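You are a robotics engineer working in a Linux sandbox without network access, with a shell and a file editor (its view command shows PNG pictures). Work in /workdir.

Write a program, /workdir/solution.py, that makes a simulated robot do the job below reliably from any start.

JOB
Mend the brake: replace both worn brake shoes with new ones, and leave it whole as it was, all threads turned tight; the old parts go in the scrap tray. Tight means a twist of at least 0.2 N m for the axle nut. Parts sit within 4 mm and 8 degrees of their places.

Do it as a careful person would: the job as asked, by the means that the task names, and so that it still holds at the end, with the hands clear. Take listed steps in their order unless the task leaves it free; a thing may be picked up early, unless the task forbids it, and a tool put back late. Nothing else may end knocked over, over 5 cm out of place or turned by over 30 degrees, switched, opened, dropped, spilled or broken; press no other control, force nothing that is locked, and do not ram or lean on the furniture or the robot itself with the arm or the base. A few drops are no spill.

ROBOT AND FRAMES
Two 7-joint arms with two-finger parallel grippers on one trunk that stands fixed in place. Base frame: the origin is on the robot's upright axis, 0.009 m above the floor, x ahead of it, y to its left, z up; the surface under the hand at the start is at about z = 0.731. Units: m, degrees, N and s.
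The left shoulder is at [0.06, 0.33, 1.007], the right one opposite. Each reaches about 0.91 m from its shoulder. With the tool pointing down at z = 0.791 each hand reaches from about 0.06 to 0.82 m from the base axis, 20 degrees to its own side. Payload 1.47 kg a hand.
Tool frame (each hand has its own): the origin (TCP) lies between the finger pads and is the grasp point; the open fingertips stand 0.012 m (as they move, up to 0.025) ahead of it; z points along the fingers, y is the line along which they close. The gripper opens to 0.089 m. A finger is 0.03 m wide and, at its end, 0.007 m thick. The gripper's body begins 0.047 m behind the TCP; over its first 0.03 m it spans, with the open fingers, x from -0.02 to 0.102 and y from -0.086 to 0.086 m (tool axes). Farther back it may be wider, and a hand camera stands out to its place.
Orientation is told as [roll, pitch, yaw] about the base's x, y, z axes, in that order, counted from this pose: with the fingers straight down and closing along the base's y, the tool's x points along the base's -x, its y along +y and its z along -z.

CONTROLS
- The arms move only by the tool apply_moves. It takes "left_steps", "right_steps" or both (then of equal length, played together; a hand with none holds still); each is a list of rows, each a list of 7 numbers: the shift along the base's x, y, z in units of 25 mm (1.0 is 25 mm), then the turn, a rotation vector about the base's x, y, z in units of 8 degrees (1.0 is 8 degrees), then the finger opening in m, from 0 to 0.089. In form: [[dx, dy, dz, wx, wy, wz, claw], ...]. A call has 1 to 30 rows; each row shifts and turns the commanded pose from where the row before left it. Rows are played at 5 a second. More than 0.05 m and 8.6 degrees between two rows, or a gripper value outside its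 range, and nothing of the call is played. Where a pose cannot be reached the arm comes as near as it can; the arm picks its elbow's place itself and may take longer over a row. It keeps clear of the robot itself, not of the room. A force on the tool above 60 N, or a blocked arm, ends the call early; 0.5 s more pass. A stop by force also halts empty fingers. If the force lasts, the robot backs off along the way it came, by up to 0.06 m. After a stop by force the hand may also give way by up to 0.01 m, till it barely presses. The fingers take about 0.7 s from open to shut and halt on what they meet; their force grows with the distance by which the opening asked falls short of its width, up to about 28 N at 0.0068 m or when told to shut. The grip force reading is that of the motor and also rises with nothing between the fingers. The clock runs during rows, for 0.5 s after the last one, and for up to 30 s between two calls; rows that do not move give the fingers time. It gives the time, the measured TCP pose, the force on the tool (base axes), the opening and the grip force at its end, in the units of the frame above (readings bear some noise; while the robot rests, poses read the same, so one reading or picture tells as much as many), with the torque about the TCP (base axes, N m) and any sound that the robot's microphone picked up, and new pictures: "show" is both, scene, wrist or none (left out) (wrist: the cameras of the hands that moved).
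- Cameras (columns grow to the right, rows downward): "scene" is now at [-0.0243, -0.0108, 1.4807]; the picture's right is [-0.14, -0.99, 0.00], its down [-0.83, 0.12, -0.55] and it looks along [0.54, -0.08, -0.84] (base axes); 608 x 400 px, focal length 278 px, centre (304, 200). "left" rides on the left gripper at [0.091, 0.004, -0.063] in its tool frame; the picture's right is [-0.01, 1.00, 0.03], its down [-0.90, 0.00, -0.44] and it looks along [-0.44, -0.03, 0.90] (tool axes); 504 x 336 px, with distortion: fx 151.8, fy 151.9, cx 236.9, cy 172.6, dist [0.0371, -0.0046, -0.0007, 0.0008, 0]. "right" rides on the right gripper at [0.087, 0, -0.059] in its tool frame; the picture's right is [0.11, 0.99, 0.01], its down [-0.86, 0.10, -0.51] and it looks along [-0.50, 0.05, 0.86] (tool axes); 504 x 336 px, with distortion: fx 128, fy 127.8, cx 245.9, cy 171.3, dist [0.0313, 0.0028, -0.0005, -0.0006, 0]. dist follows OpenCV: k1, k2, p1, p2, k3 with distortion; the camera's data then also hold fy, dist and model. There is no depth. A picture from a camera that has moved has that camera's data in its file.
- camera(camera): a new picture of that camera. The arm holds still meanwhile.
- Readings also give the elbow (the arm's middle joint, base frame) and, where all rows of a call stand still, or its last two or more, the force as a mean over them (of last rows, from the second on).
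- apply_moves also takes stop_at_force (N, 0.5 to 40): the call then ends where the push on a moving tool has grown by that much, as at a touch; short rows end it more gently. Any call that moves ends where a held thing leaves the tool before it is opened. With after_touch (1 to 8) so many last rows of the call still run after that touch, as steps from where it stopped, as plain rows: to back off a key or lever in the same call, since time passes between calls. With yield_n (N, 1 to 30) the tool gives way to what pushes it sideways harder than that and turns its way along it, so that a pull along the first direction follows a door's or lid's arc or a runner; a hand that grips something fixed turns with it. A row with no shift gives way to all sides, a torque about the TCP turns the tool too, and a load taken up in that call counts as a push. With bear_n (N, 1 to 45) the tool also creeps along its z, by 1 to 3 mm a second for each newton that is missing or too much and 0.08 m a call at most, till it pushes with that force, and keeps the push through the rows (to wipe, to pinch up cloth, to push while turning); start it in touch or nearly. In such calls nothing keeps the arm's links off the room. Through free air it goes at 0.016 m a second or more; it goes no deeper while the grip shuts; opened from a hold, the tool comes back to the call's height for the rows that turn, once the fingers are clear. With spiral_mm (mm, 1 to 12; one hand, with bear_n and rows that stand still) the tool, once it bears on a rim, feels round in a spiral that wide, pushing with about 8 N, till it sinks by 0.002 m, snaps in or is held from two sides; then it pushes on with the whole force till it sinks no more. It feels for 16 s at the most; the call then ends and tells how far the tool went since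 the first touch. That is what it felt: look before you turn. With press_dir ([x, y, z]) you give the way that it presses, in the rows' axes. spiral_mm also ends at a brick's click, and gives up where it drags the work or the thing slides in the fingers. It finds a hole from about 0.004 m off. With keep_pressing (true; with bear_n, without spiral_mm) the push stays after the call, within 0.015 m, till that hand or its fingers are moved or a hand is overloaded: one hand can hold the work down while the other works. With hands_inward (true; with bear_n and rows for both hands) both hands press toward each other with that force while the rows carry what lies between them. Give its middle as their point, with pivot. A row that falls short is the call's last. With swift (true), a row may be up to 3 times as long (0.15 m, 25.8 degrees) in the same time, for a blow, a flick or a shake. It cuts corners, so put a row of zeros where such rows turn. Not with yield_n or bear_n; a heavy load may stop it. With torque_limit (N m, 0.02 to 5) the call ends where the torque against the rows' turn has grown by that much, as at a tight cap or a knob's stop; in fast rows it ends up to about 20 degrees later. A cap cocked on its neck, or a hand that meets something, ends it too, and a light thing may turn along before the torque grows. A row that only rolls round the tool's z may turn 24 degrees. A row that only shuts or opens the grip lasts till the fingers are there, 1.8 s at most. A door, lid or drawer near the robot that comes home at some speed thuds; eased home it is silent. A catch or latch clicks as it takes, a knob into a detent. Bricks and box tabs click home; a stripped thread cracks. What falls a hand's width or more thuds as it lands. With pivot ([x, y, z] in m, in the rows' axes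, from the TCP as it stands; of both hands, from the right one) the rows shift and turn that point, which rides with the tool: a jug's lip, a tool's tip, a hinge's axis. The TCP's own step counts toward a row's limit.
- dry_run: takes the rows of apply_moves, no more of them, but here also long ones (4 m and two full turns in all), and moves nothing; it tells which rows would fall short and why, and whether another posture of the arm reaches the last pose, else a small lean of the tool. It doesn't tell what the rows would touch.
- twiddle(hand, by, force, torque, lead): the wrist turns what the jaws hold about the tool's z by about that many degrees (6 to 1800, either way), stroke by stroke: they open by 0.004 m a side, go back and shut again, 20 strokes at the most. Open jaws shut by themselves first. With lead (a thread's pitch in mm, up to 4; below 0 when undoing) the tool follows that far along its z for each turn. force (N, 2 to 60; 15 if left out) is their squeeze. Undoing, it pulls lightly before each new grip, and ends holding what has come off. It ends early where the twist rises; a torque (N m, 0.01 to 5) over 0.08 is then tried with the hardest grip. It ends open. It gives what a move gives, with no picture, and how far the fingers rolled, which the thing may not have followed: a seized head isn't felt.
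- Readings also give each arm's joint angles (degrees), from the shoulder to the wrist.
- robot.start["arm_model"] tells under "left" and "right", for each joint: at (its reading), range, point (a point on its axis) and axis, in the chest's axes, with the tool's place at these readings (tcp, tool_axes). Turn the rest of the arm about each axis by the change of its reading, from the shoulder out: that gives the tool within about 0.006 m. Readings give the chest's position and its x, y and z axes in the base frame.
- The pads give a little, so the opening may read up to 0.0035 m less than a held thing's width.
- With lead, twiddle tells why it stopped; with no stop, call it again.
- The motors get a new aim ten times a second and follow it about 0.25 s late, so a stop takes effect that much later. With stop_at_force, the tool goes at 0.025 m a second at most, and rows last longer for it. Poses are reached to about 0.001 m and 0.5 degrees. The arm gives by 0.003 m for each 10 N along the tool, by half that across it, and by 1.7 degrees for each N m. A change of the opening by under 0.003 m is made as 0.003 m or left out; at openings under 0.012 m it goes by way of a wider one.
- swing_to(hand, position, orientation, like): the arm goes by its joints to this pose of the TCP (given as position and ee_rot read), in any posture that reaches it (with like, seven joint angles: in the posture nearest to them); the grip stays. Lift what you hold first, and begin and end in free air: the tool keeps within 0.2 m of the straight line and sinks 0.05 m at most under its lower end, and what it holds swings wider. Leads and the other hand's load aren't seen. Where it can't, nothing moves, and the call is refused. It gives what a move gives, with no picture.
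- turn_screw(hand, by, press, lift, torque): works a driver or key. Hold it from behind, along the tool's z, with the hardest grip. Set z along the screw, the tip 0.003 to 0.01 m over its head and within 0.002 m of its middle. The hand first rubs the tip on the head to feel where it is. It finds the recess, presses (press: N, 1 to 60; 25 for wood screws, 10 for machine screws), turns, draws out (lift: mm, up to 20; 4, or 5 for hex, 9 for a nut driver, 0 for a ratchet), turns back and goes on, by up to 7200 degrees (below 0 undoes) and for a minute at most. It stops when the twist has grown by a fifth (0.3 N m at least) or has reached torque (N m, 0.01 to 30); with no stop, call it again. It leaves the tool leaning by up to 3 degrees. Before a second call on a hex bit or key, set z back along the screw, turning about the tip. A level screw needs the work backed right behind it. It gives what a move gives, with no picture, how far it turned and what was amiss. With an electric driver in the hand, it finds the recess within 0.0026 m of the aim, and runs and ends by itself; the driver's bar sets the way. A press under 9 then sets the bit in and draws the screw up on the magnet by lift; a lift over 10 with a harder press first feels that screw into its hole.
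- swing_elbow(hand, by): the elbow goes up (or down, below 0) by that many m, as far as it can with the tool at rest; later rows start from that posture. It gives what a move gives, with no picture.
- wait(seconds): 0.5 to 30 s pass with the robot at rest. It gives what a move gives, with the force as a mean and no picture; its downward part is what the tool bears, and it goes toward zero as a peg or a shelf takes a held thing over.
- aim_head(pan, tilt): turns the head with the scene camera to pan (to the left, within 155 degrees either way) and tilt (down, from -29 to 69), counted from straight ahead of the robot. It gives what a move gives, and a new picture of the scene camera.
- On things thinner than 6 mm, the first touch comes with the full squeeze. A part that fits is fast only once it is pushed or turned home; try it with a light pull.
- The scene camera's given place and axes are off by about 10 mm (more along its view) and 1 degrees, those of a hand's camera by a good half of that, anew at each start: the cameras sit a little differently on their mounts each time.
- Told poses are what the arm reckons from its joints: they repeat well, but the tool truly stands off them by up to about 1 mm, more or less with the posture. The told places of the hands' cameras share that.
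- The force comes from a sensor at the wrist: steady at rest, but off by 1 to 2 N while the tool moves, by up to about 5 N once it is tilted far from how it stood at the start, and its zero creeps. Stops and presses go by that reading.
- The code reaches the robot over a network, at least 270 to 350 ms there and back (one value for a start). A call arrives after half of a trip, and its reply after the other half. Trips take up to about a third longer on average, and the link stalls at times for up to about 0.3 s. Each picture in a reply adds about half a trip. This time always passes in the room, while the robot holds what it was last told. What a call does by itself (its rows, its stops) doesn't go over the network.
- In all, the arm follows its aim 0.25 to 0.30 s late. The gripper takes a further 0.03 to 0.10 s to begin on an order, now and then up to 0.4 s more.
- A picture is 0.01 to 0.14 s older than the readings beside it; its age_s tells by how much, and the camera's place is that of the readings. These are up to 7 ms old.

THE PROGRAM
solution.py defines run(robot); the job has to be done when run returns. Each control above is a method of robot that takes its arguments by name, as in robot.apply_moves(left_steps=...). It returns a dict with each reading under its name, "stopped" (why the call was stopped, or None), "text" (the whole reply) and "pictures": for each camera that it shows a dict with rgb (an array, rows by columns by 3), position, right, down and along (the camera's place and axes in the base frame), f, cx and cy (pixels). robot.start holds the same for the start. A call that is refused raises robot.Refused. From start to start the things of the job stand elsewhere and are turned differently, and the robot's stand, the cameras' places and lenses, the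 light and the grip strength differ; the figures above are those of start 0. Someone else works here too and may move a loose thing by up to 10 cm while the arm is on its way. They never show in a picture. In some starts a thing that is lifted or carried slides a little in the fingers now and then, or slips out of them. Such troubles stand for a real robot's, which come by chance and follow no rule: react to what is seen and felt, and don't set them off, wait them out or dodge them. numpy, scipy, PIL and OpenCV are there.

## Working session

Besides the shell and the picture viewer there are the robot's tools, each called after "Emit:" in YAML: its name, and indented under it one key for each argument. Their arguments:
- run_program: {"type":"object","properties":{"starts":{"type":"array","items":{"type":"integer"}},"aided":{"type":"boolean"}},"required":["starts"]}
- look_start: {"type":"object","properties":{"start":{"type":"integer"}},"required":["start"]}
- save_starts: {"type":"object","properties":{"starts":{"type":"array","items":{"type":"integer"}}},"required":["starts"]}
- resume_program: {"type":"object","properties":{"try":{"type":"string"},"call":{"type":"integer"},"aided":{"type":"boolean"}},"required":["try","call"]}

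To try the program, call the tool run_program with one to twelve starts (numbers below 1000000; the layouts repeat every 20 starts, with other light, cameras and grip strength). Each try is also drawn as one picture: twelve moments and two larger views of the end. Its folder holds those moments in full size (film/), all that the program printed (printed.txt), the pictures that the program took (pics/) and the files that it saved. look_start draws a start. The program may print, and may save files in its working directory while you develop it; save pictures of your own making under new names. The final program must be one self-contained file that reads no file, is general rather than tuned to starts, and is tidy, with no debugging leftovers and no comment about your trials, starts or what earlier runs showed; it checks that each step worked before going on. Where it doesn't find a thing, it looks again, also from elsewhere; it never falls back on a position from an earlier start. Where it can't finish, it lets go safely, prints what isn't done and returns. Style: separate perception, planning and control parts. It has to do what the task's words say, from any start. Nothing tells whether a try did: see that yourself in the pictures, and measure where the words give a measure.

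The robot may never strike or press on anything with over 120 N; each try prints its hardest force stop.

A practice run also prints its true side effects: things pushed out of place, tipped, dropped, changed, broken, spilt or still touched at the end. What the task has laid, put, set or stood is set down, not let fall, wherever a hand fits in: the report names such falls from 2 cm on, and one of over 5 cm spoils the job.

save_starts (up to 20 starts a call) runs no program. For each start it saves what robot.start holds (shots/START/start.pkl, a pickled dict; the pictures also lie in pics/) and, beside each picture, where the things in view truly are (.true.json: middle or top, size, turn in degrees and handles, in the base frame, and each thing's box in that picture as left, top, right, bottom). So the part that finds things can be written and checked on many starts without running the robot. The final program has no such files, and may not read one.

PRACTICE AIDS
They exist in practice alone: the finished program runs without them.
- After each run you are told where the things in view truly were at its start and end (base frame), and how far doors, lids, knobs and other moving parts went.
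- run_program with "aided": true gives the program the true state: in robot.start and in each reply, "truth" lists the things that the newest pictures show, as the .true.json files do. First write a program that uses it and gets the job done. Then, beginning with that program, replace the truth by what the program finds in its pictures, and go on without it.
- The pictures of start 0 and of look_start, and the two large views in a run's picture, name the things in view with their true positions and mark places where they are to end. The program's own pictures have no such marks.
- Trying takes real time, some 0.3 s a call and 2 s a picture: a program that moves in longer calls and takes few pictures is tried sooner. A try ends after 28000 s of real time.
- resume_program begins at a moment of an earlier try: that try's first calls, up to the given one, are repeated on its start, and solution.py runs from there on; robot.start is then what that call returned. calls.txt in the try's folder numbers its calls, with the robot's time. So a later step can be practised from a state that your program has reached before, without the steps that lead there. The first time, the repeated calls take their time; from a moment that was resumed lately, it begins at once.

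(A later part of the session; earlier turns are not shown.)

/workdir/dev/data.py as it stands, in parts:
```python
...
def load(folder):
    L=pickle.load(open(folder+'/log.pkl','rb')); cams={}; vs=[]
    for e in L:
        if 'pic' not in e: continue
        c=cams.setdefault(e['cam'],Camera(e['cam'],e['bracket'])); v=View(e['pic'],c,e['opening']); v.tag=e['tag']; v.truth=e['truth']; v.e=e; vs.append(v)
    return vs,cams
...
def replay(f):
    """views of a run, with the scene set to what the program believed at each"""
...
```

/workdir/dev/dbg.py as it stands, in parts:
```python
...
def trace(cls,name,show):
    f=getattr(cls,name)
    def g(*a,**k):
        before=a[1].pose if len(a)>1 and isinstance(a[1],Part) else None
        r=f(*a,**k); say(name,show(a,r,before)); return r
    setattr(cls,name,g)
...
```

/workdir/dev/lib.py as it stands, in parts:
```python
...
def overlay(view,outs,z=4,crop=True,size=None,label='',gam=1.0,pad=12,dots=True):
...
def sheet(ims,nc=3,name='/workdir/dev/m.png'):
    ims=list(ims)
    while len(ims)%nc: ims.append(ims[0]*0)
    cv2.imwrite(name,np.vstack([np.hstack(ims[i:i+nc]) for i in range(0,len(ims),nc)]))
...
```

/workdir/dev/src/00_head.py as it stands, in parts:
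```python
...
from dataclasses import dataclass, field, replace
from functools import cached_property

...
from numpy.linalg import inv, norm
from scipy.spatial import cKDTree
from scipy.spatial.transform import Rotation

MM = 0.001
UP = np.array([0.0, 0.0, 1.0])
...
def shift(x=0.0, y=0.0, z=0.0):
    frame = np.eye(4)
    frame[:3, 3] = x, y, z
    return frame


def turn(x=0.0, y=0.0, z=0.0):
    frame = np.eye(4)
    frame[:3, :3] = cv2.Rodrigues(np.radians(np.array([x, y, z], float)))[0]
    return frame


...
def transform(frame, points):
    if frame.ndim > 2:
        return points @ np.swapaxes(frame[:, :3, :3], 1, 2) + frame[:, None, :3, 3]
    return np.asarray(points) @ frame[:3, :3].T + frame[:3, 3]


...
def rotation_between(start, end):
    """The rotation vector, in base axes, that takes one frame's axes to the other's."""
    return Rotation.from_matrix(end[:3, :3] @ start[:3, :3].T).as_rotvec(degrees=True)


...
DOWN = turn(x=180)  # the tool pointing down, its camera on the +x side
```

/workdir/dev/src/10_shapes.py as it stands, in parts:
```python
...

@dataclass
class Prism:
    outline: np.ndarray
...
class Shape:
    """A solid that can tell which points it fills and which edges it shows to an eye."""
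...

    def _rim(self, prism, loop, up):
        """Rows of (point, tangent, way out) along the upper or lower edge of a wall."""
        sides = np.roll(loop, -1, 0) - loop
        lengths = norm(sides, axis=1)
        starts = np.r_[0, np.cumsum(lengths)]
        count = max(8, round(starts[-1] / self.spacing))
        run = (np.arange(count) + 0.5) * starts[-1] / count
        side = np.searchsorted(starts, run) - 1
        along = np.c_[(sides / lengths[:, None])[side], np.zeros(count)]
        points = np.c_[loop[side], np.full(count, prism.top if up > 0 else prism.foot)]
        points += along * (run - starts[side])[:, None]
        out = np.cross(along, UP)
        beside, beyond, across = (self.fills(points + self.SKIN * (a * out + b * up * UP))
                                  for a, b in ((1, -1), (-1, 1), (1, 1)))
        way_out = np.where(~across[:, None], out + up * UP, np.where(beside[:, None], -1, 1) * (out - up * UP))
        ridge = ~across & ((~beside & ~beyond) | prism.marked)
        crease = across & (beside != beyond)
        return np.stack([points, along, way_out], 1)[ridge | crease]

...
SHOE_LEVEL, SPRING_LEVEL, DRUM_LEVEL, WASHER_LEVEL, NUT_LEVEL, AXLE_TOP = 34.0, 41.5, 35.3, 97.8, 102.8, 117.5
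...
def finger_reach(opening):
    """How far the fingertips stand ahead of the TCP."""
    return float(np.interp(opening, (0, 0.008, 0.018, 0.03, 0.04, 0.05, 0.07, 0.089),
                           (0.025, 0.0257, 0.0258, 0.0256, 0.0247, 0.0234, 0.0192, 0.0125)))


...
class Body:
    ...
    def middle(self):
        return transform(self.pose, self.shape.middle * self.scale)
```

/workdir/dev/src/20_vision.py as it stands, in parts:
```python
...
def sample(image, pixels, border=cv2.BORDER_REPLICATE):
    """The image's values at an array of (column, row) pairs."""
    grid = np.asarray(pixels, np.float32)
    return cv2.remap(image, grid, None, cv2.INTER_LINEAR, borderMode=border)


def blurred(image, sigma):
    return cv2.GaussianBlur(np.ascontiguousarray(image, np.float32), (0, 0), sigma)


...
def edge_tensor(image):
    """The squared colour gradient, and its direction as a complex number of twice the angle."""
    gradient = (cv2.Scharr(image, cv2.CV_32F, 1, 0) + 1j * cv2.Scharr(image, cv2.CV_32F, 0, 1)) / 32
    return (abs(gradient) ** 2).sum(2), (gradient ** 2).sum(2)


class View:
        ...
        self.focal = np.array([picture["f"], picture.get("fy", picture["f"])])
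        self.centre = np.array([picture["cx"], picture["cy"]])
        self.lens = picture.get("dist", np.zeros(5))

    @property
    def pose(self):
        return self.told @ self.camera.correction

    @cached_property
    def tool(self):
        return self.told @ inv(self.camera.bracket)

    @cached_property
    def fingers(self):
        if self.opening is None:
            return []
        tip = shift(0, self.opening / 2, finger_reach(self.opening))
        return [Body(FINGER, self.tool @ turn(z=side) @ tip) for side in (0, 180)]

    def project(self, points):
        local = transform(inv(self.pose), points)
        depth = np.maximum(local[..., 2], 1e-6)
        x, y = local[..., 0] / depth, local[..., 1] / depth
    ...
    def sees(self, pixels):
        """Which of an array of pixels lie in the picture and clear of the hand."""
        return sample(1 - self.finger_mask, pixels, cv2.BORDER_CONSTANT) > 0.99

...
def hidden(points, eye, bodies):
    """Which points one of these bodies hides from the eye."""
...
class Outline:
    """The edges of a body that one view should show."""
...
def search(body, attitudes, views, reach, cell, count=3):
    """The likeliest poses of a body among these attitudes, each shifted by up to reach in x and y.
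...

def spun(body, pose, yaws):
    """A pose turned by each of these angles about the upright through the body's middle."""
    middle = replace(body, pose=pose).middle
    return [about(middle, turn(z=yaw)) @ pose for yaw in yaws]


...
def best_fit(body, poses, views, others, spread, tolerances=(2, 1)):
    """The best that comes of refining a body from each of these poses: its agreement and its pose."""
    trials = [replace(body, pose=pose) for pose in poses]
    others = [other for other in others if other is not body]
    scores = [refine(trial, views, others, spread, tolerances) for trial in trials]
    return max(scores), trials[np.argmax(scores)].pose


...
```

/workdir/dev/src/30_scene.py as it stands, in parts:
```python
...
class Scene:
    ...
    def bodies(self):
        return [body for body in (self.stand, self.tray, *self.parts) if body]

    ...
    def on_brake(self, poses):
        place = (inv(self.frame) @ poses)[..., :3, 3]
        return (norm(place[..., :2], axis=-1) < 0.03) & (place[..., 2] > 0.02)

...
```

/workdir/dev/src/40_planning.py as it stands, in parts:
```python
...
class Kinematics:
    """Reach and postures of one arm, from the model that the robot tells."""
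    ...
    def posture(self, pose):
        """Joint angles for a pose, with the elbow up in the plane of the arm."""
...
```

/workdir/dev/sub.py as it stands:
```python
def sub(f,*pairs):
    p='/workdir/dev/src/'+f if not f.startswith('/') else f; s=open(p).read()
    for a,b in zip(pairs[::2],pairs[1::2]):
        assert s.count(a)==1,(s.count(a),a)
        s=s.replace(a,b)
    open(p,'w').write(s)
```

View /workdir/runs/021_start6/film.png

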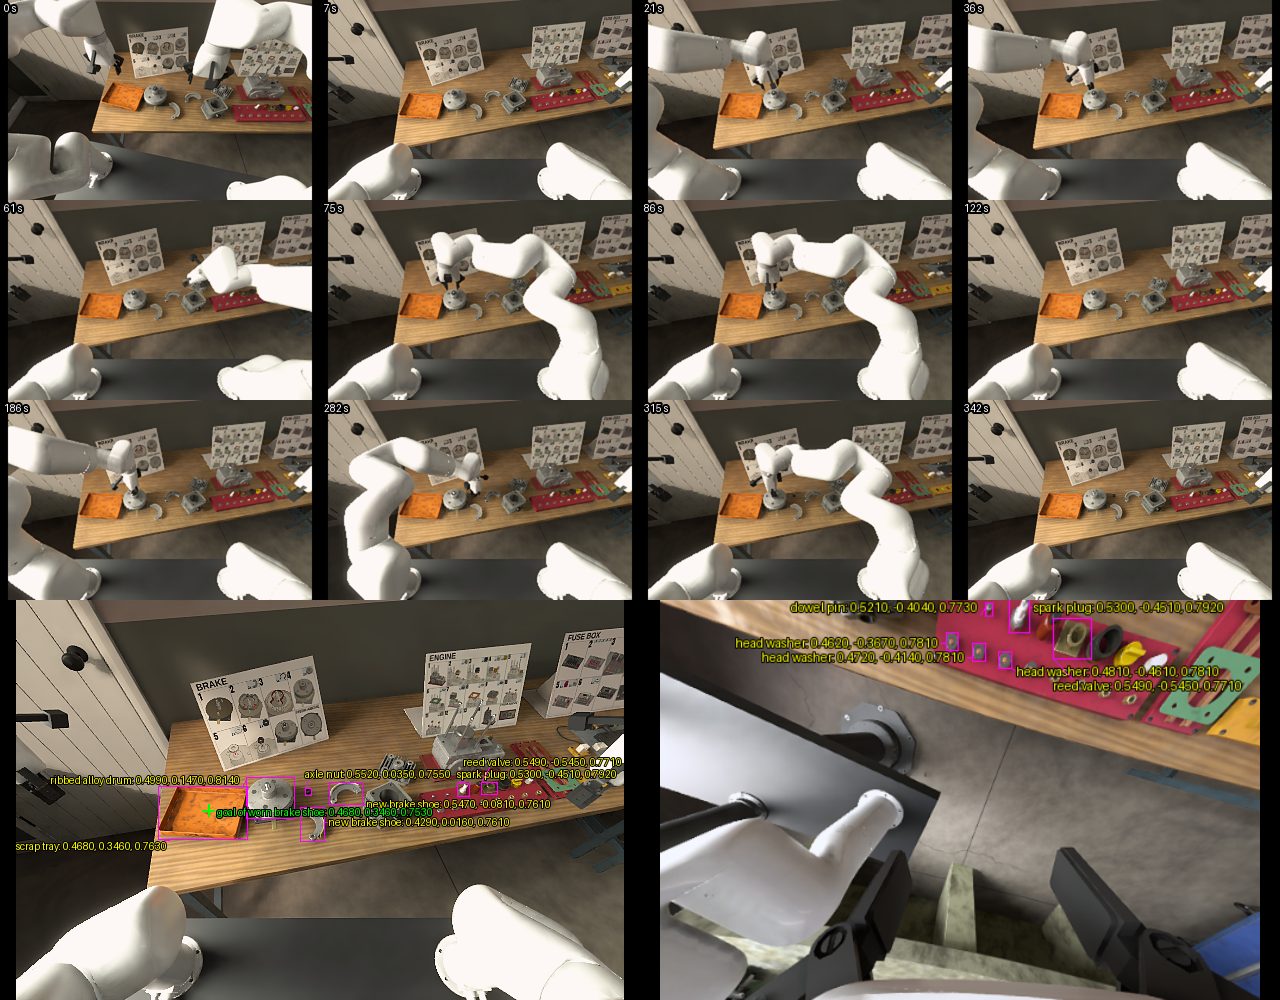

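```bash
cd /workdir && head -16 runs/021_start6/trace.txt | cut -c1-260; grep -h "twiddle" runs/021_start*/trace.txt | sed 's/.*STOP//' | cut -d[ -f1 | sort | uniq -c; cd dev; cat > w3.py <<'EOF'
from data import *
ims=[]
for sc,v in replay('/workdir/runs/021_start4'):
    if v.e['n'] in(219,244):
        p=sc.new_shoes[1]; ims.append(overlay(v,[Outline(v,replace(p),[])],z=1.3,crop=False))
sheet(ims,2)
EOF
python w3.py
```

```text
[40 86s] survey [499.  147.7 749.2] scale 0.967
[40 86s] parking == drum right cost 1.9  [322.6 164.2 812.3]
[40 86s] parking == axle nut left cost 0.1  [551.4  35.6 776.9]
[48 127s] confirm axle nut True ag 0.50 moved [-0.1 -0.2 -0. ] [-0.  -0.  -0.2] err [0.8 0.4 0. ] yaw -23/37.0 tilt 0
[50 130s] confirm axle nut True ag 0.49 moved [-0.1  0.2  0. ] [-0.  -0.  -1.2] err [0.6 0.6 0. ] yaw -25/37.0 tilt 0
[53 186s]    twiddle l STOP  [498.1 148.1 881.5] [0.6, -0.1, -0.1] 0.0283 ([-0.3, 0.2, -54.9], [0.04, 0.08, -0.01])
[55 247s]    twiddle l STOP  [498.3 147.9 884.5] [0.5, 0.3, -0.3] 0.0283 ([-0.4, 0.0, -55.3], [-0.04, 0.07, 0.01])
[57 265s]    twiddle l STOP it has come off its thread and is still held [498.1 147.7 890.5] [0.8, 0.5, -0.6] 0.0179 ([0.0, -0.2, -45.3], [-0.07, 0.12, 0.0])
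[62 274s] follow axle nut True ag 0.59 moved [-0.2  0.1  0.4] [0.2 0.4 0. ] err [-0.3 -0.2  0.1] yaw -23/37.0 tilt 0
[65 285s]    apply_moves l STOP stopped in row 9 (left h [551.5  35.3 776.9] [0.7, 0.4, -0.1] 0.0179 
[66 287s]    apply_moves l STOP stopped in row 4 (left h [552.2  35.  776.6] [0.3, 0.4, 0.2] 0.0179 
[69 290s] confirm axle nut True ag 0.66 moved [ 0.9 -0.4 -0. ] [-0.   0.  -0.5] err [ 0.3  0.2 -0.5] yaw -24/37.0 tilt 0
[69 290s] parking == drum right cost 1.9  [322.6 164.2 812.3]
[69 290s] parking == washer right cost 0.3  [435.1 -99.1 774.7]
[77 306s] confirm washer True ag 0.44 moved [-0.2 -0.7 -0. ] [0. 0. 0.] err [ 0.9 -0.   0.1] yaw -79/-79.0 tilt 0
[79 309s] confirm washer True ag 0.45 moved [-0.1 -0.   0. ] [ 0. -0.  0.] err [ 0.8 -0.1  0.1] yaw -79/-79.0 tilt 0
     46   
     12  it has come off its thread and is still held 
      5  the twist at the wrist rose to the torque asked for 
```

View /workdir/dev/m.png

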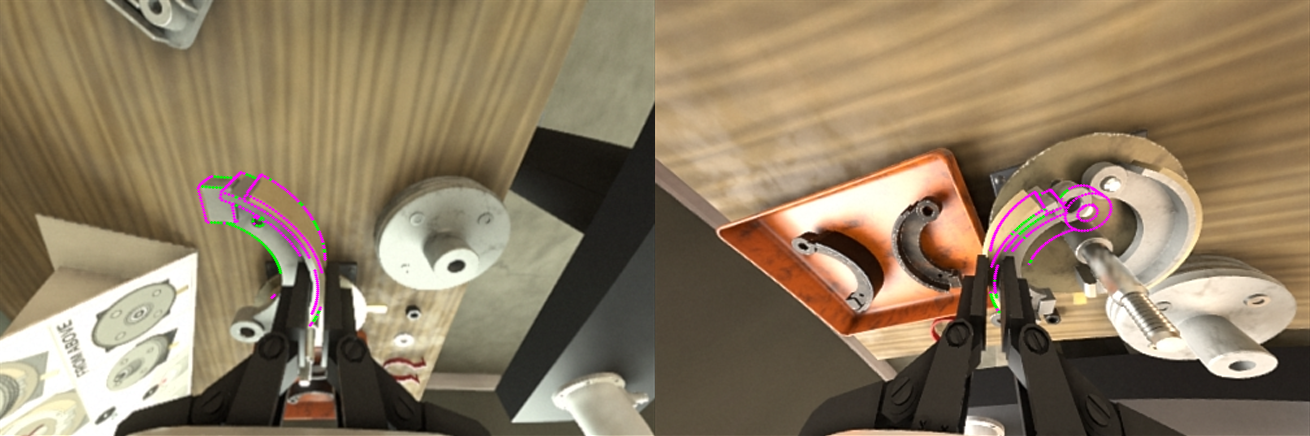

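```bash
cd /workdir && sed -n 78,90p runs/021_start6/calls.txt; cat > solution.py <<'EOF'
def run(robot):
    print(robot.start['text'][:1500])
EOF
```

```text
78 309.1 s apply_moves
79 309.5 s camera
80 310.9 s apply_moves
81 315.3 s apply_moves
82 316.7 s apply_moves
83 318.4 s apply_moves
84 320.6 s apply_moves
85 322.5 s apply_moves
86 324.5 s swing_to
87 327.2 s apply_moves
88 329.5 s swing_to
89 329.9 s camera
90 331.6 s swing_to
```

Emit:
resume_program:
  try: "runs/021_start6"
  call: 86
  aided: true

```text
start 6: the program ran to its end; ended at 325 s after 0 calls; force stops 1, the hardest at 60 N; side effects: bk washer on the floor; picture: runs/022_start6/film.png
truly, at the start (base frame, m): new brake shoe middle [0.547, -0.081, 0.761], turned 25.0 degrees; new brake shoe middle [0.429, 0.016, 0.761], turned -70.0 degrees; ribbed alloy drum middle [0.498, 0.147, 0.814], turned -79.0 degrees; axle washer middle [0.498, 0.147, 0.846], turned -79.0 degrees; axle nut middle [0.498, 0.147, 0.856], turned 37.0 degrees; scrap top [0.468, 0.346, 0.753], turned -94.0 degrees; scrap tray middle [0.468, 0.346, 0.763], turned -94.0 degrees; cylinder barrel middle [0.472, -0.208, 0.788], turned -62.0 degrees; head washer middle [0.462, -0.367, 0.781], turned -79.0 degrees
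truly, at the end (base frame, m): new brake shoe middle [0.547, -0.081, 0.761], turned 25.0 degrees; new brake shoe middle [0.429, 0.016, 0.761], turned -70.0 degrees; ribbed alloy drum middle [0.499, 0.147, 0.814], turned -54.0 degrees; axle washer middle [0.45, -0.147, 0.765], turned 27.0 degrees; axle nut middle [0.552, 0.035, 0.755], turned 37.0 degrees; scrap top [0.468, 0.346, 0.753], turned -94.0 degrees; cylinder barrel middle [0.472, -0.208, 0.788], turned -62.0 degrees; cylinder head middle [0.642, -0.268, 0.771], turned -117.0 degrees; scrap tray middle [0.468, 0.346, 0.763], turned -94.0 degrees; brake leaflet middle [0.804, 0.181, 0.876], turned -65.0 degrees
time_s: 324.5
left_position: [0.3008, 0.4898, 1.0968]
left_ee_rot: [0.0, 0.1, 149.8]
left_force: [0.7, 0.4, 0.2]
left_torque: [-0.05, 0.1, 0.0]
left_gripper_width: 0.0296
left_finger_force: 0.1
left_joint angles: [-33.4, -36.4, -0.2, 127.7, 0.0, 88.6, -63.7]
left_elbow: [-0.05, 0.2581, 1.2741]
right_position: [0.481, 0.0199, 0.9186]
right_ee_rot: [0.3, 0.3, -79.0]
right_force: [0.0, -0.4, 0.0]
right_torque: [0.06, -0.02, -0.01]
right_gripper_width: 0.0
right_finger_force: 22.5
right_joint angles: [37.6, 16.9, 2.3, 103.6, -0.6, 59.1, -60.8]
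right_elbow: [0.1659, -0.2461, 1.272]
chest position: [-0.0002, 0.0001, 1.0071]
chest axes: [[1.0, -0.0001, 0.0], [0.0001, 1.0, 0.0], [0.0, 0.0, 1.0]]
head pan, tilt: [0.1, 54.1]
heard: thud
stops so far: 1, the hardest at 60 N
stopped (right hand): the held thing left the tool; the commanded pose is now the measured one
```

```bash
cd /workdir && cat > solution.py <<'EOF'
import numpy as np
def run(robot):
    print([l for l in robot.start['text'].split('\n') if 'stop' in l], list(robot.start))
    def go(d,w,n=1,**k):
        r=robot.apply_moves(right_steps=[[*(np.array(d)/25/n),0,0,0,w]]*n,show='wrist',**k); p=np.array(r['right_position'])
        T={t['name']:t for t in r['truth']}; t=T['axle washer']
        print(r['time_s'],p,r['right_force'],r['right_gripper_width'],((t['centre']-p)*1000).round(1),t['tilt'],T['ribbed alloy drum']['yaw'],[l for l in r['text'].split('\n') if 'stop' in l or 'heard' in l])
    go([0,0,0],0,2); go([0,0,5],0); go([0,0,21],0,5); go([0,0,25],0); go([0,-30,0],0,2); go([0,-30,0],0,2); go([0,-30,0],0,2)
EOF
```

```text
(no output)
```

Emit:
resume_program:
  try: "runs/021_start6"
  call: 82
  aided: true

```text
start 6: the program ran to its end; ended at 329 s after 7 calls; force stops 1, the hardest at 60 N; side effects: none; picture: runs/023_start6/film.png
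truly, at the start (base frame, m): new brake shoe middle [0.547, -0.081, 0.761], turned 25.0 degrees; new brake shoe middle [0.429, 0.016, 0.761], turned -70.0 degrees; ribbed alloy drum middle [0.498, 0.147, 0.814], turned -79.0 degrees; axle washer middle [0.498, 0.147, 0.846], turned -79.0 degrees; axle nut middle [0.498, 0.147, 0.856], turned 37.0 degrees; scrap top [0.468, 0.346, 0.753], turned -94.0 degrees; scrap tray middle [0.468, 0.346, 0.763], turned -94.0 degrees; cylinder barrel middle [0.472, -0.208, 0.788], turned -62.0 degrees; head washer middle [0.462, -0.367, 0.781], turned -79.0 degrees
truly, at the end (base frame, m): new brake shoe middle [0.547, -0.081, 0.761], turned 25.0 degrees; new brake shoe middle [0.429, 0.016, 0.761], turned -70.0 degrees; ribbed alloy drum middle [0.499, 0.147, 0.814], turned -54.0 degrees; axle washer middle [0.495, 0.068, 0.765], turned 40.0 degrees; axle nut middle [0.552, 0.035, 0.755], turned 37.0 degrees; scrap top [0.468, 0.346, 0.753], turned -94.0 degrees; cylinder barrel middle [0.472, -0.208, 0.788], turned -62.0 degrees; scrap tray middle [0.468, 0.346, 0.763], turned -94.0 degrees; brake leaflet middle [0.804, 0.181, 0.876], turned -65.0 degrees; cylinder head middle [0.642, -0.268, 0.771], turned -117.0 degrees
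['stops so far: 1, the hardest at 60 N'] ['stopped', 'text', 'time_s', 'left_position', 'left_ee_rot', 'left_force', 'left_torque', 'left_gripper_width', 'left_finger_force', 'left_joint angles', 'left_elbow', 'right_position', 'right_ee_rot', 'right_force', 'right_torque', 'right_gripper_width', 'right_finger_force', 'right_joint angles', 'right_elbow', "right joints allow a turn about the tool's z of", 'chest position', 'chest axes', 'head pan, tilt', 'stops so far', 'truth', 'pictures', 'arm_model']
318.4 [0.4989 0.1475 0.8684] [0.1, -0.8, 4.2] 0.0304 [  0.1   0.5 -22.4] 0 -54.0 ['stops so far: 1, the hardest at 60 N']
319.8 [0.4988 0.1475 0.8711] [-0.2, 0.2, -0.1] 0.0304 [ -0.8  -0.5 -22.1] 0 -54.0 ['stops so far: 1, the hardest at 60 N']
321.9 [0.4988 0.1474 0.8923] [-0.1, -0.1, -0.2] 0.0304 [ -0.8  -0.4 -22.3] 0 -54.0 ['stops so far: 1, the hardest at 60 N']
323.9 [0.4991 0.1475 0.9164] [-0.2, 0.0, -0.1] 0.0304 [ -0.1  -0.5 -22.4] 0 -54.0 ['stops so far: 1, the hardest at 60 N']
325.4 [0.4982 0.1174 0.9166] [-0.3, 0.1, -0.3] 0.0304 [ -0.2  -0.4 -22.6] 0 -54.0 ['stops so far: 1, the hardest at 60 N']
326.9 [0.499  0.0872 0.916 ] [-0.3, 0.0, -0.1] 0.0304 [  0.   -0.2 -22. ] 0 -54.0 ['stops so far: 1, the hardest at 60 N']
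328.6 [0.499  0.0567 0.9165] [-0.1, 0.1, 0.3] 0.0 [  -2.    10.3 -151.5] 101 -54.0 ['heard: thud', 'stops so far: 1, the hardest at 60 N', 'stopped in row 2 (right hand): the held thing left the tool; the commanded pose is now the measured one']
```

```bash
cd /workdir/dev && cat > w4.py <<'EOF'
from data import *
for f in sorted(glob.glob('/workdir/runs/0[12]*_start*/log.pkl')):
    L=pickle.load(open(f,'rb')); last=None
    for e in L:
        for t in e.get('truth') or []:
            if t['name']=='ribbed alloy drum':
                if last and abs(t['yaw']-last[1])>6: print(f[14:],last,e.get('n'),t['yaw'])
                last=e.get('n'),t['yaw']
EOF
python w4.py; sed -n 40,48p ../runs/021_start6/calls.txt;  sed -n 69,77p ../runs/021_start6/calls.txt; grep -c . ../runs/021_start6/calls.txt; python - <<'EOF'
import glob
# long swings
for f in sorted(glob.glob('/workdir/runs/021*/calls.txt')):
    R=[l.split() for l in open(f) if l[0].isdigit()]
    print(f[14:25],[(b[0],round(float(b[1])-float(a[1]))) for a,b in zip(R,R[1:]) if b[3]=='swing_to' and float(b[1])-float(a[1])>5])
EOF
```

```text
021_start6/log.pkl (79, -79.0) 89 -54.0
40 86.1 s camera
41 115.5 s apply_moves
42 116.6 s apply_moves
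43 118.3 s swing_to
44 120.0 s swing_to
45 122.5 s swing_to
46 124.2 s swing_to
47 126.7 s swing_to
48 127.1 s camera
69 290.4 s camera
70 293.2 s apply_moves
71 294.9 s apply_moves
72 297.4 s swing_to
73 299.9 s swing_to
74 302.4 s swing_to
75 304.0 s swing_to
76 305.7 s swing_to
77 306.2 s camera
97
021_start10 [('21', 18)]
021_start11 [('3', 5), ('22', 15)]
021_start13 [('22', 16), ('42', 6), ('56', 6)]
021_start14 [('21', 18), ('41', 6), ('55', 6)]
021_start15 [('21', 18)]
021_start16 [('21', 17)]
021_start2/ [('21', 18), ('41', 6), ('57', 6)]
021_start3/ [('21', 17), ('60', 7)]
021_start4/ [('21', 18)]
021_start5/ [('21', 16), ('41', 6), ('177', 5)]
021_start6/ [('21', 17)]
021_start9/ [('21', 17), ('131', 5)]
```

```bash
cd /workdir && cat > solution.py <<'EOF'
import numpy as np
def run(robot):
    print([l for l in robot.start['text'].split('\n') if 'stop' in l])
    def go(d,w,n=1,**k):
        r=robot.apply_moves(right_steps=[[*(np.array(d)/25/n),0,0,0,w]]*n,show='wrist',**k); p=np.array(r['right_position'])
        T={t['name']:t for t in r['truth']}; t=T['axle washer']
        print(r['time_s'],p,r['right_force'],r['right_gripper_width'],((t['centre']-p)*1000).round(1),t['tilt'],T['ribbed alloy drum']['yaw'],[l for l in r['text'].split('\n') if 'stop' in l or 'heard' in l])
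    w=0.0378
    go([0,0,-32],w,17,stop_at_force=3.5); go([0,0,-2.3],w,2,stop_at_force=3.5); go([0,0,0],0,2)
EOF
```

```text
(no output)
```

Emit:
resume_program:
  try: "runs/021_start6"
  call: 80
  aided: true

```text
start 6: the program ran to its end; ended at 319 s after 3 calls; force stops 1, the hardest at 60 N; side effects: bk drum is still touched; bk washer is still touched; picture: runs/024_start6/film.png
truly, at the start (base frame, m): new brake shoe middle [0.547, -0.081, 0.761], turned 25.0 degrees; new brake shoe middle [0.429, 0.016, 0.761], turned -70.0 degrees; ribbed alloy drum middle [0.498, 0.147, 0.814], turned -79.0 degrees; axle washer middle [0.498, 0.147, 0.846], turned -79.0 degrees; axle nut middle [0.498, 0.147, 0.856], turned 37.0 degrees; scrap top [0.468, 0.346, 0.753], turned -94.0 degrees; scrap tray middle [0.468, 0.346, 0.763], turned -94.0 degrees; cylinder barrel middle [0.472, -0.208, 0.788], turned -62.0 degrees; head washer middle [0.462, -0.367, 0.781], turned -79.0 degrees
truly, at the end (base frame, m): new brake shoe middle [0.547, -0.081, 0.761], turned 25.0 degrees; new brake shoe middle [0.429, 0.016, 0.761], turned -70.0 degrees; ribbed alloy drum middle [0.498, 0.147, 0.813], turned -54.0 degrees; axle washer middle [0.499, 0.148, 0.846], turned -84.0 degrees; axle nut middle [0.552, 0.035, 0.755], turned 37.0 degrees; scrap top [0.468, 0.346, 0.753], turned -94.0 degrees; scrap tray middle [0.468, 0.346, 0.763], turned -94.0 degrees; brake leaflet middle [0.804, 0.181, 0.876], turned -65.0 degrees; cylinder barrel middle [0.472, -0.208, 0.788], turned -62.0 degrees
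[]
315.3 [0.4995 0.1468 0.8677] [-0.1, -0.2, 0.2] 0.038 [ -1.5   0.2 -21.7] 0 -54.0 ['stops so far: 1, the hardest at 60 N', 'stopped in row 17 (right hand): the force on the tool passed its limit at 60 N (the readings are from after the stop); the commanded pose is now the measured one']
316.8 [0.4999 0.1471 0.8677] [-0.4, -0.6, 2.8] 0.038 [ -1.9  -0.1 -21.7] 0 -54.0 ['stops so far: 1, the hardest at 60 N']
318.6 [0.4994 0.1478 0.8685] [-1.7, -0.6, 3.9] 0.0304 [ -0.4   0.2 -22.5] 0 -54.0 ['stops so far: 1, the hardest at 60 N']
```

```bash
cd /workdir/dev && cat > w5.py <<'EOF'
from data import *
for f in sorted(glob.glob('/workdir/runs/021_start*')):
    T=open(f+'/trace.txt').read().split('\n'); m=re.search(r'survey \[(.*)\] scale (\S+)',T[0]); z=float(m.group(1).split()[2]); s=float(m.group(2)); out=[]
    on=False
    for l in T:
        if '==' in l: on='washer' in l
        m=re.search(r'STOP.*?\[(.*?)\] \[(.*?)\] (\S+)',l)
        if on and m:
            w=float(m.group(3)); h=float(m.group(1).split()[2])-z-finger_reach(w)*1000
            out.append('%s%s %.1f'%('hub' if h>50 else 'bench','' if w>0.035 else '+',h-(WASHER_LEVEL*s if h>50 else 0)))
    print(f[-7:],s,out)
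EOF
python w5.py; cat ../runs/018_start3/printed.txt | cut -c1-160
```

```text
start10 0.983 ['hub -0.6', 'hub -0.6', 'bench+ 0.4', 'bench+ 0.4', 'bench 0.0', 'bench 0.0', 'hub+ 16.3', 'hub+ -0.1', 'hub+ -0.2']
start11 0.994 ['hub -0.3', 'hub -0.4', 'bench+ -0.2', 'bench+ -0.3', 'bench -0.0', 'bench -0.0', 'hub+ 16.8', 'hub+ 17.1', 'hub+ 10.8', 'hub+ -0.2', 'hub+ -0.3']
start13 0.937 ['hub -0.7', 'hub -0.6', 'bench+ -0.0', 'bench+ -0.0']
start14 1.001 ['bench+ -1.7', 'bench+ -1.7', 'bench -2.2', 'hub+ -2.3', 'hub+ -2.3']
start15 0.992 ['hub -1.3', 'hub -1.4', 'bench+ -0.8', 'bench+ -0.8']
start16 0.939 ['hub -0.1', 'hub -0.1', 'bench+ 0.7', 'bench+ 0.7']
_start2 0.981 ['hub -0.9', 'hub -1.0', 'bench+ -0.6', 'bench+ -0.5']
_start3 0.975 ['hub -1.3', 'hub -1.4', 'bench+ -0.8', 'bench+ -0.7', 'bench -0.8', 'bench -0.8', 'hub+ -1.3', 'hub+ -1.3']
_start4 0.999 ['hub -1.2', 'bench+ -0.9', 'bench+ -0.9']
_start5 0.938 ['hub -0.9', 'hub -0.9', 'bench+ -0.1', 'bench+ -0.1', 'bench -0.3', 'bench -0.3', 'hub+ -0.6', 'hub+ -0.6']
_start6 0.967 ['hub -1.0', 'hub+ 49.6']
_start9 0.957 ['hub -1.4', 'hub -1.4', 'bench+ -0.6', 'bench+ -0.6', 'bench -0.8', 'bench -0.8', 'hub+ -1.2', 'hub+ -1.3']
0 0.045 [0.5461, 0.0976, 0.8699] [-0.2, 0.9, 0.0] 0.0456 0.0 
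0 0.0 [0.5473, 0.0964, 0.8753] [-1.7, 0.9, 7.7] 0.0112 27.8 
0 0.038 [0.5473, 0.0964, 0.8753] [-0.1, 0.6, -0.1] 0.0381 0.1 
-0.7 0.038 [0.5466, 0.0972, 0.8693] [0.1, 0.7, 0.4] 0.0381 0.1 
0 0.0 [0.5466, 0.0971, 0.8692] [0.2, 0.9, 0.3] 0.0309 28.4 
0 0.038 [0.5466, 0.0971, 0.8692] [0.1, 0.9, 0.2] 0.0377 0.2 
-0.7 0.038 [0.5465, 0.097, 0.8678] [0.2, 0.8, 0.2] 0.0377 0.0 
0 0.0 [0.5465, 0.097, 0.8679] [0.0, 0.7, 0.3] 0.0309 27.3 
0 0.038 [0.5465, 0.097, 0.8679] [0.0, 0.8, 0.3] 0.0377 0.0 
-0.7 0.038 [0.5465, 0.097, 0.8679] [0.0, 0.8, 0.0] 0.0377 0.0 
0 0.0 [0.5465, 0.0969, 0.8674] [0.1, 0.6, 1.3] 0.0309 28.2 
0 0.038 [0.5465, 0.0969, 0.8674] [0.0, 0.6, 0.1] 0.0377 0.1 
-0.7 0.038 [0.5467, 0.097, 0.8667] [-0.2, 0.6, 0.2] 0.0377 0.0 
0 0.0 [0.5467, 0.0969, 0.8672] [-0.5, 1.4, 2.5] 0.0309 27.5 
0 0.038 [0.5463, 0.0971, 0.8669] [-0.1, 0.8, 0.1] 0.0377 0.1 
-0.7 0.038 [0.5466, 0.0972, 0.8666] [0.2, 0.0, 1.9] 0.0377 0.2 
0 0.0 [0.5458, 0.0983, 0.8671] [-0.1, 1.4, 3.7] 0.0309 27.6 
0 0.038 [0.5458, 0.0979, 0.8663] [-0.3, 0.8, 3.1] 0.0377 0.1 
-0.7 0.038 [0.5458, 0.0979, 0.8663] [-0.7, 1.0, 4.5] 0.0377 0.3 
0 0.0 [0.5461, 0.0981, 0.8672] [-1.6, 0.9, 5.9] 0.0309 27.9 
0 0.038 [0.546, 0.0982, 0.8671] [-0.1, 0.7, -0.3] 0.0377 0.0 
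-0.7 0.038 [0.5461, 0.098, 0.8663] [-0.7, 1.2, 2.1] 0.0377 0.4 stopped in row 1 (left hand): the force on the tool changed 
0 0.0 [0.5466, 0.0975, 0.8671] [-1.2, 1.4, 4.2] 0.0309 28.2 
5 0.0 [0.5462, 0.0975, 0.8702] [-0.1, 0.5, -0.7] 0.0309 28.0 
[{'name': 'axle washer', 'centre': [0.545, 0.099, 0.848], 'size': [0.031, 0.031, 0.005], 'yaw': -89.0, 'tilt': 0, 'foot_top_z': [0.845, 0.85]}]
40 0.0 [0.546, 0.0977, 0.9097] [-0.3, 0.5, -0.7] 0.0309 27.6 
[{'name': 'axle washer', 'centre': [0.545, 0.099, 0.887], 'size': [0.031, 0.031, 0.005], 'yaw': -89.0, 'tilt': 0, 'foot_top_z': [0.885, 0.89]}]
```

```bash
cd /workdir/dev && python - <<'EOF'
from data import *
s=pickle.load(open('/workdir/shots/20/start.pkl','rb'))
m=s['arm_model']['left']; print(m['range']); K=Kinematics(s,'left'); print(K.wrist*1000,K.length,[norm(K.points[i]-K.points[i+1]).round(3) for i in range(6)])
for r in (0.25,0.4,0.55): print(K.posture(shift(0.06+r,0.33,0.78)@DOWN),K.posture(shift(0.06+r,0.33,0.78)@turn(x=40)@DOWN))
L=pickle.load(open('/workdir/runs/021_start9/log.pkl','rb')); last=None
for e in L:
    for t in e.get('truth') or []:
        if t['name']=='axle nut' and t['centre']!=last: print(e['n'],e['tag'],e['load'],t['centre']); last=t['centre']
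print([e['n'] for e in L[:-1] if any(t['name']=='axle nut' for t in e['truth'] or [])])
EOF
```

```text
[[-175.0, 175.0], [-116.0, 118.0], [-175.0, 175.0], [-3.0, 181.0], [-175.0, 175.0], [-95.0, 178.0], [-175.0, 175.0]]
[  65.18   39.07 -246.79] 0.6488880873948281 [np.float64(0.0), np.float64(0.293), np.float64(0.053), np.float64(0.351), np.float64(0.0), np.float64(0.123)]
[  0.02 -18.91   0.   173.02   0.    25.89   0.01] [ 25.95  -2.11   0.   160.06 -46.51  52.82  64.92]
[  0.01   7.77   0.   143.56  -0.    28.68   0.01] [ 17.27  17.6    0.   133.19 -48.64  54.87  55.26]
[  0.01  29.81  -0.   109.32  -0.01  40.88   0.01] [ 13.57  38.02  -0.   100.1  -45.06  62.    42.68]
3 spot_brake None [0.401, -0.002, 0.842]
59 set_down axle nut [0.44, -0.122, 0.884]
66 set_down None [0.44, -0.123, 0.742]
201 shut None [0.498, -0.076, 0.742]
[3, 5, 7, 11, 14, 17, 20, 24, 26, 30, 33, 36, 39, 45, 47, 59, 66, 70, 72, 80, 87, 91, 93, 100, 107, 112, 114, 121, 128, 132, 134, 141, 148, 154, 156, 164, 171, 176, 178, 186, 192, 201, 207, 209, 217, 223, 232, 237, 239, 247, 253, 258, 260, 269, 276, 280, 282, 291, 297, 301, 304, 306, 308, 310]
```

```bash
cd /workdir/dev && cp -r src src_v1 && cat > w3.py <<'EOF'
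from data import *
for sc,v in replay('/workdir/runs/021_start4'):
    if v.e['n']==244:
        p=sc.new_shoes[1]; tips=v.tool@shift(z=finger_reach(v.opening)-0.004)
        for a in (-16,-8,0,8,16):
            for dz in (0,0.004):
                t=time.time(); s,P=best_fit(p,[tips@shift(z=dz)@turn(y=a)@inv(tips)@p.pose],[v],sc.bodies,(1.5,1.5,2,4,2,2),(4,2,1))
                D=inv(tips)@P@inv(p.pose)@tips; print(a,dz,'%.2f'%s,D[:3,3]*1000,rotation_between(np.eye(4),D),'%.2fs'%(time.time()-t))
# agreement of parked parts in far views
R={}
for f in sorted(glob.glob('/workdir/runs/021_start*')):
    for sc,v in replay(f):
        if v.tag=='fetch' and v.tool[2,3]>sc.cruise-0.005:
            for p in sc.parts:
                if not sc.on_brake(p.pose) and 'worn' not in p.name:
                    o=Outline(v,p,sc.bodies)
                    if len(o.points)<0.25*len(p.shape.rims) or norm(p.middle[:2]-v.pose[:2,3])>0.28: continue
                    s,_=best_fit(p,[p.pose],[v],sc.bodies,(2,2,.2,.1,.1,4)); q=replace(p,pose=shift(0.03,0.03)@p.pose)
                    s2,_=best_fit(p,[q.pose],[v],sc.bodies,(2,2,.2,.1,.1,4))
                    R.setdefault(p.name[:3],[]).append((s,s2))
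for k,r in R.items(): r=np.array(r); print(k,len(r),np.sort(r[:,0])[:8],np.median(r[:,0]),np.percentile(r[:,1],[50,90,100]))
EOF
python w3.py
```

```text
-16 0 0.21 [-1.47  1.56 -0.66] [  1.21 -17.83  -2.59] 0.35s
-16 0.004 0.43 [ 1.22 -3.81  0.53] [ 4.02 -6.53 -0.2 ] 0.15s
-8 0 0.31 [-1.42 -0.31  0.11] [ 1.45 -6.08 -2.15] 0.12s
-8 0.004 0.61 [-0.86 -1.67  2.26] [10.12  0.78 -0.69] 0.12s
0 0 0.28 [-2.67  1.62 -1.91] [ 1.63 -4.25 -2.85] 0.12s
0 0.004 0.29 [-0.5  -3.8   3.12] [4.52 5.77 0.45] 0.16s
8 0 0.17 [ 0.99 -1.24 -1.68] [-1.19  9.   -1.1 ] 0.14s
8 0.004 0.17 [ 1.25 -1.53  1.94] [-0.72  9.65 -0.14] 0.21s
16 0 0.16 [ 1.11 -1.33 -1.72] [ 0.02 13.28 -0.1 ] 0.27s
16 0.004 0.15 [ 0.2  -0.51  3.81] [ 0.74 16.58  0.59] 0.11s
new 118 [0.33 0.37 0.42 0.42 0.42 0.42 0.42 0.43] 0.5268245037429146 [0.1  0.13 0.14]
axl 75 [0.08 0.09 0.1  0.13 0.35 0.35 0.37 0.38] 0.4688637014544103 [0.08 0.13 0.32]
was 47 [0.13 0.25 0.26 0.35 0.39 0.39 0.4  0.4 ] 0.48788816762541304 [0.09 0.14 0.18]
dru 32 [0.37 0.41 0.42 0.42 0.45 0.46 0.48 0.49] 0.5250304678934166 [0.09 0.13 0.16]
ret 8 [0.39 0.41 0.44 0.45 0.47 0.49 0.5  0.54] 0.455262680934445 [0.09 0.1  0.1 ]
```

```bash
cd /workdir/dev && python - <<'EOF'
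import glob,re,numpy as np
np.set_printoptions(precision=1,suppress=True,linewidth=200)
R={}
for f in sorted(glob.glob('/workdir/runs/0*_start*/trace.txt')):
    for l in open(f):
        m=re.search(r'follow (\w+) .*moved \[(.*?)\] \[(.*?)\] err \[(.*?)\].*tilt (\d+)',l)
        if m:
            mv,er=[np.array(m.group(i).split(),float) for i in (2,4)]; t=int(m.group(5))
            R.setdefault(m.group(1),[]).append((round((mv-er)[2],1),min(t,180-t),f.split('start')[1].split('/')[0]))
for k,r in R.items(): print(k,len(r),'z median',np.median([x[0] for x in r]),[(float(a),b,c) for a,b,c in sorted(r)[:4]],'tilts',[(b,c) for a,b,c in sorted(r,key=lambda x:-x[1])[:4]])
EOF
```

```text
axle 32 z median 0.15000000000000002 [(-2.5, 0, '4'), (-2.4, 0, '3'), (-2.1, 1, '18'), (-1.5, 0, '10')] tilts [(1, '12'), (1, '0'), (1, '18'), (1, '5')]
washer 28 z median 0.15000000000000002 [(-1.9, 0, '1'), (-1.9, 0, '18'), (-0.7, 0, '11'), (-0.4, 0, '7')] tilts [(0, '12'), (0, '12'), (0, '0'), (0, '0')]
drum 28 z median 0.3 [(-1.1, 0, '18'), (-0.8, 0, '14'), (-0.8, 0, '3'), (-0.7, 0, '8')] tilts [(5, '2'), (0, '12'), (0, '12'), (0, '0')]
return 27 z median 0.1 [(-2.3, 6, '18'), (-1.7, 7, '14'), (-1.4, 6, '15'), (-1.3, 6, '9')] tilts [(7, '0'), (7, '7'), (7, '8'), (7, '11')]
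worn 31 z median 0.0 [(-1.8, 1, '15'), (-1.6, 3, '0'), (-1.5, 0, '15'), (-1.0, 1, '1')] tilts [(3, '0'), (2, '0'), (2, '8'), (2, '2')]
new 29 z median 0.8 [(-6.6, 11, '4'), (-1.0, 0, '3'), (-1.0, 0, '9'), (-0.7, 0, '5')] tilts [(11, '4'), (1, '0'), (0, '12'), (0, '12')]
```

```bash
cd /workdir/dev && python - <<'EOF'
from sub import sub
sub('00_head.py',
"from scipy.spatial import cKDTree\n","from scipy.ndimage import maximum_filter1d\nfrom scipy.spatial import cKDTree\n",
"from functools import cached_property","from functools import cache, cached_property")
sub('10_shapes.py',
'''    def _rim(self, prism, loop, up):''','''    @cached_property
    def points(self):
        """A few points (mm) on its rims and its underside."""
        grid = np.mgrid[self.low[0]:self.high[0]:16, self.low[1]:self.high[1]:16, 0:1].reshape(3, -1).T
        return thinned(np.r_[self.rims[:, 0], grid[self.fills(grid)]], (8, 8, 4))

    def _rim(self, prism, loop, up):''',
'''@dataclass
class Prism:''','''def thinned(points, spacing):
    return points[np.unique(np.rint(points / spacing), axis=0, return_index=True)[1]]


@dataclass
class Prism:''',
'''        return transform(self.pose, self.shape.middle * self.scale)
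''','''        return transform(self.pose, self.shape.middle * self.scale)

    @property
    def points(self):
        return transform(self.placing, self.shape.points)

    def fills(self, points):
        return self.shape.fills(transform(inv(self.placing), points))
''')
sub('20_vision.py',
'''def spun(body, pose, yaws):''','''def directions(spacing, first=0, last=180):
    """Tilts from the upright, between two bounds, and their bearings: evenly spread, so many degrees apart."""
    return [(lean, heading) for lean in np.arange(first, last + 1, spacing)
            for heading in np.linspace(0, 360, int(360 / spacing * np.sin(np.radians(lean))) + 1, endpoint=False)]


class EdgeField:
    """Tells for each cell of a block of space how well several views bear out an edge of an unknown thing there."""

    WAYS = np.array([(turn(z=heading) @ turn(y=lean))[:3, 2] for lean, heading in directions(18, last=90)], np.float32)

    def __init__(self, views, known, low, high, cell):
        self.low, self.cell = low, cell
        grid = np.stack(np.meshgrid(*map(np.arange, low, high, [cell] * 3), indexing="ij"), -1)
        self.size, points = np.array(grid.shape[:3]), grid.reshape(len(grid), -1, 3)
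        tensor, count = 0, 1.0
        for view in views:
            pixels = view.project(points)
            axes = np.stack([view.project(points + MM * axis) - pixels for axis in np.eye(3)], -2) @ (1, 1j)
            axes = (axes / norm(axes, axis=-1, keepdims=True)).astype(np.complex64)
            lines = sample(self._strange_lines(view, known), pixels, cv2.BORDER_CONSTANT).view(np.complex64)
            tensor -= (lines.conj()[..., None] * axes[..., None] * axes[..., None, :]).real
            count += view.sees(pixels)
        self.tensor = tensor.reshape(-1, 9) / np.float32(count).reshape(-1, 1)

    @staticmethod
    def _strange_lines(view, known):
        """A picture's edges as pairs (cosine, sine) of twice their angle, less those of the known bodies."""
        smooth = blurred(view.image, 0.6)
        power, direction = edge_tensor(smooth)
        strange = 1 - view.finger_mask
        for body in known:
            for pixel in np.rint(Outline(view, body, known).pixels()).astype(int).tolist():
                cv2.circle(strange, pixel, 1, 0, -1)
        lines = strange * direction / (power + (0.05 * (smooth.mean(2) + 60)) ** 2)
        lines = np.dstack([lines.real, lines.imag])
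        return blurred(lines, 0.8) - 0.7 * blurred(lines, 5)

    def search(self, body, tilts, yaws, count):
        """The likeliest poses of a body, each made of one of these tilts and one of these turns about the upright."""
        support = np.einsum("wi,wj->wij", self.WAYS, self.WAYS).reshape(-1, 9) @ self.tensor.T
        strength, way = support.max(0), support.argmax(0)
        marks = np.argpartition(strength, -1500)[-1500:]
        mark_cells = np.transpose(np.unravel_index(marks, self.size))
        alike = abs(self.WAYS @ self.WAYS[way[marks]].T) > 0.92
        strides = np.array([self.size[1] * self.size[2], self.size[2], 1])
        found = []
        for tilted in tilts:
            trial = replace(body, pose=tilted @ shift(*-body.shape.middle * body.scale))
            edges = body.shape.edges(transform(inv(trial.placing), UP))
            edges = edges[~hidden(transform(trial.placing, edges[:, 0] + Shape.SKIN * edges[:, 2]), UP, [trial])]
            edges = edges[::len(edges) // 70 + 1]
            for spin in (turn(z=yaw) for yaw in yaws):
                offsets = np.rint(transform(spin @ trial.placing, edges[:, 0]) / self.cell).astype(int)
                ways = abs(edges[:, 1] @ (spin @ tilted)[:3, :3].T @ self.WAYS.T).argmax(1)
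                edge, mark = np.nonzero(alike[ways[::2]])
                cells, votes = np.unique(marks[mark] - (offsets[::2] @ strides)[edge], return_counts=True)
                cells = cells[np.argsort(votes)[-25:]].clip(0, len(strength) - 1)
                if len(cells):
                    scores = support[ways, (cells[:, None] + offsets @ strides).clip(0, len(strength) - 1)].mean(1)
                    middle = self.low + np.array(np.unravel_index(cells[scores.argmax()], self.size)) * self.cell
                    found.append((scores.max(), shift(*middle) @ spin @ trial.pose))
        poses = np.array([pose for _, pose in sorted(found, key=lambda entry: -entry[0])])
        return poses


def spun(body, pose, yaws):''')
EOF
```

```text
(no output)
```

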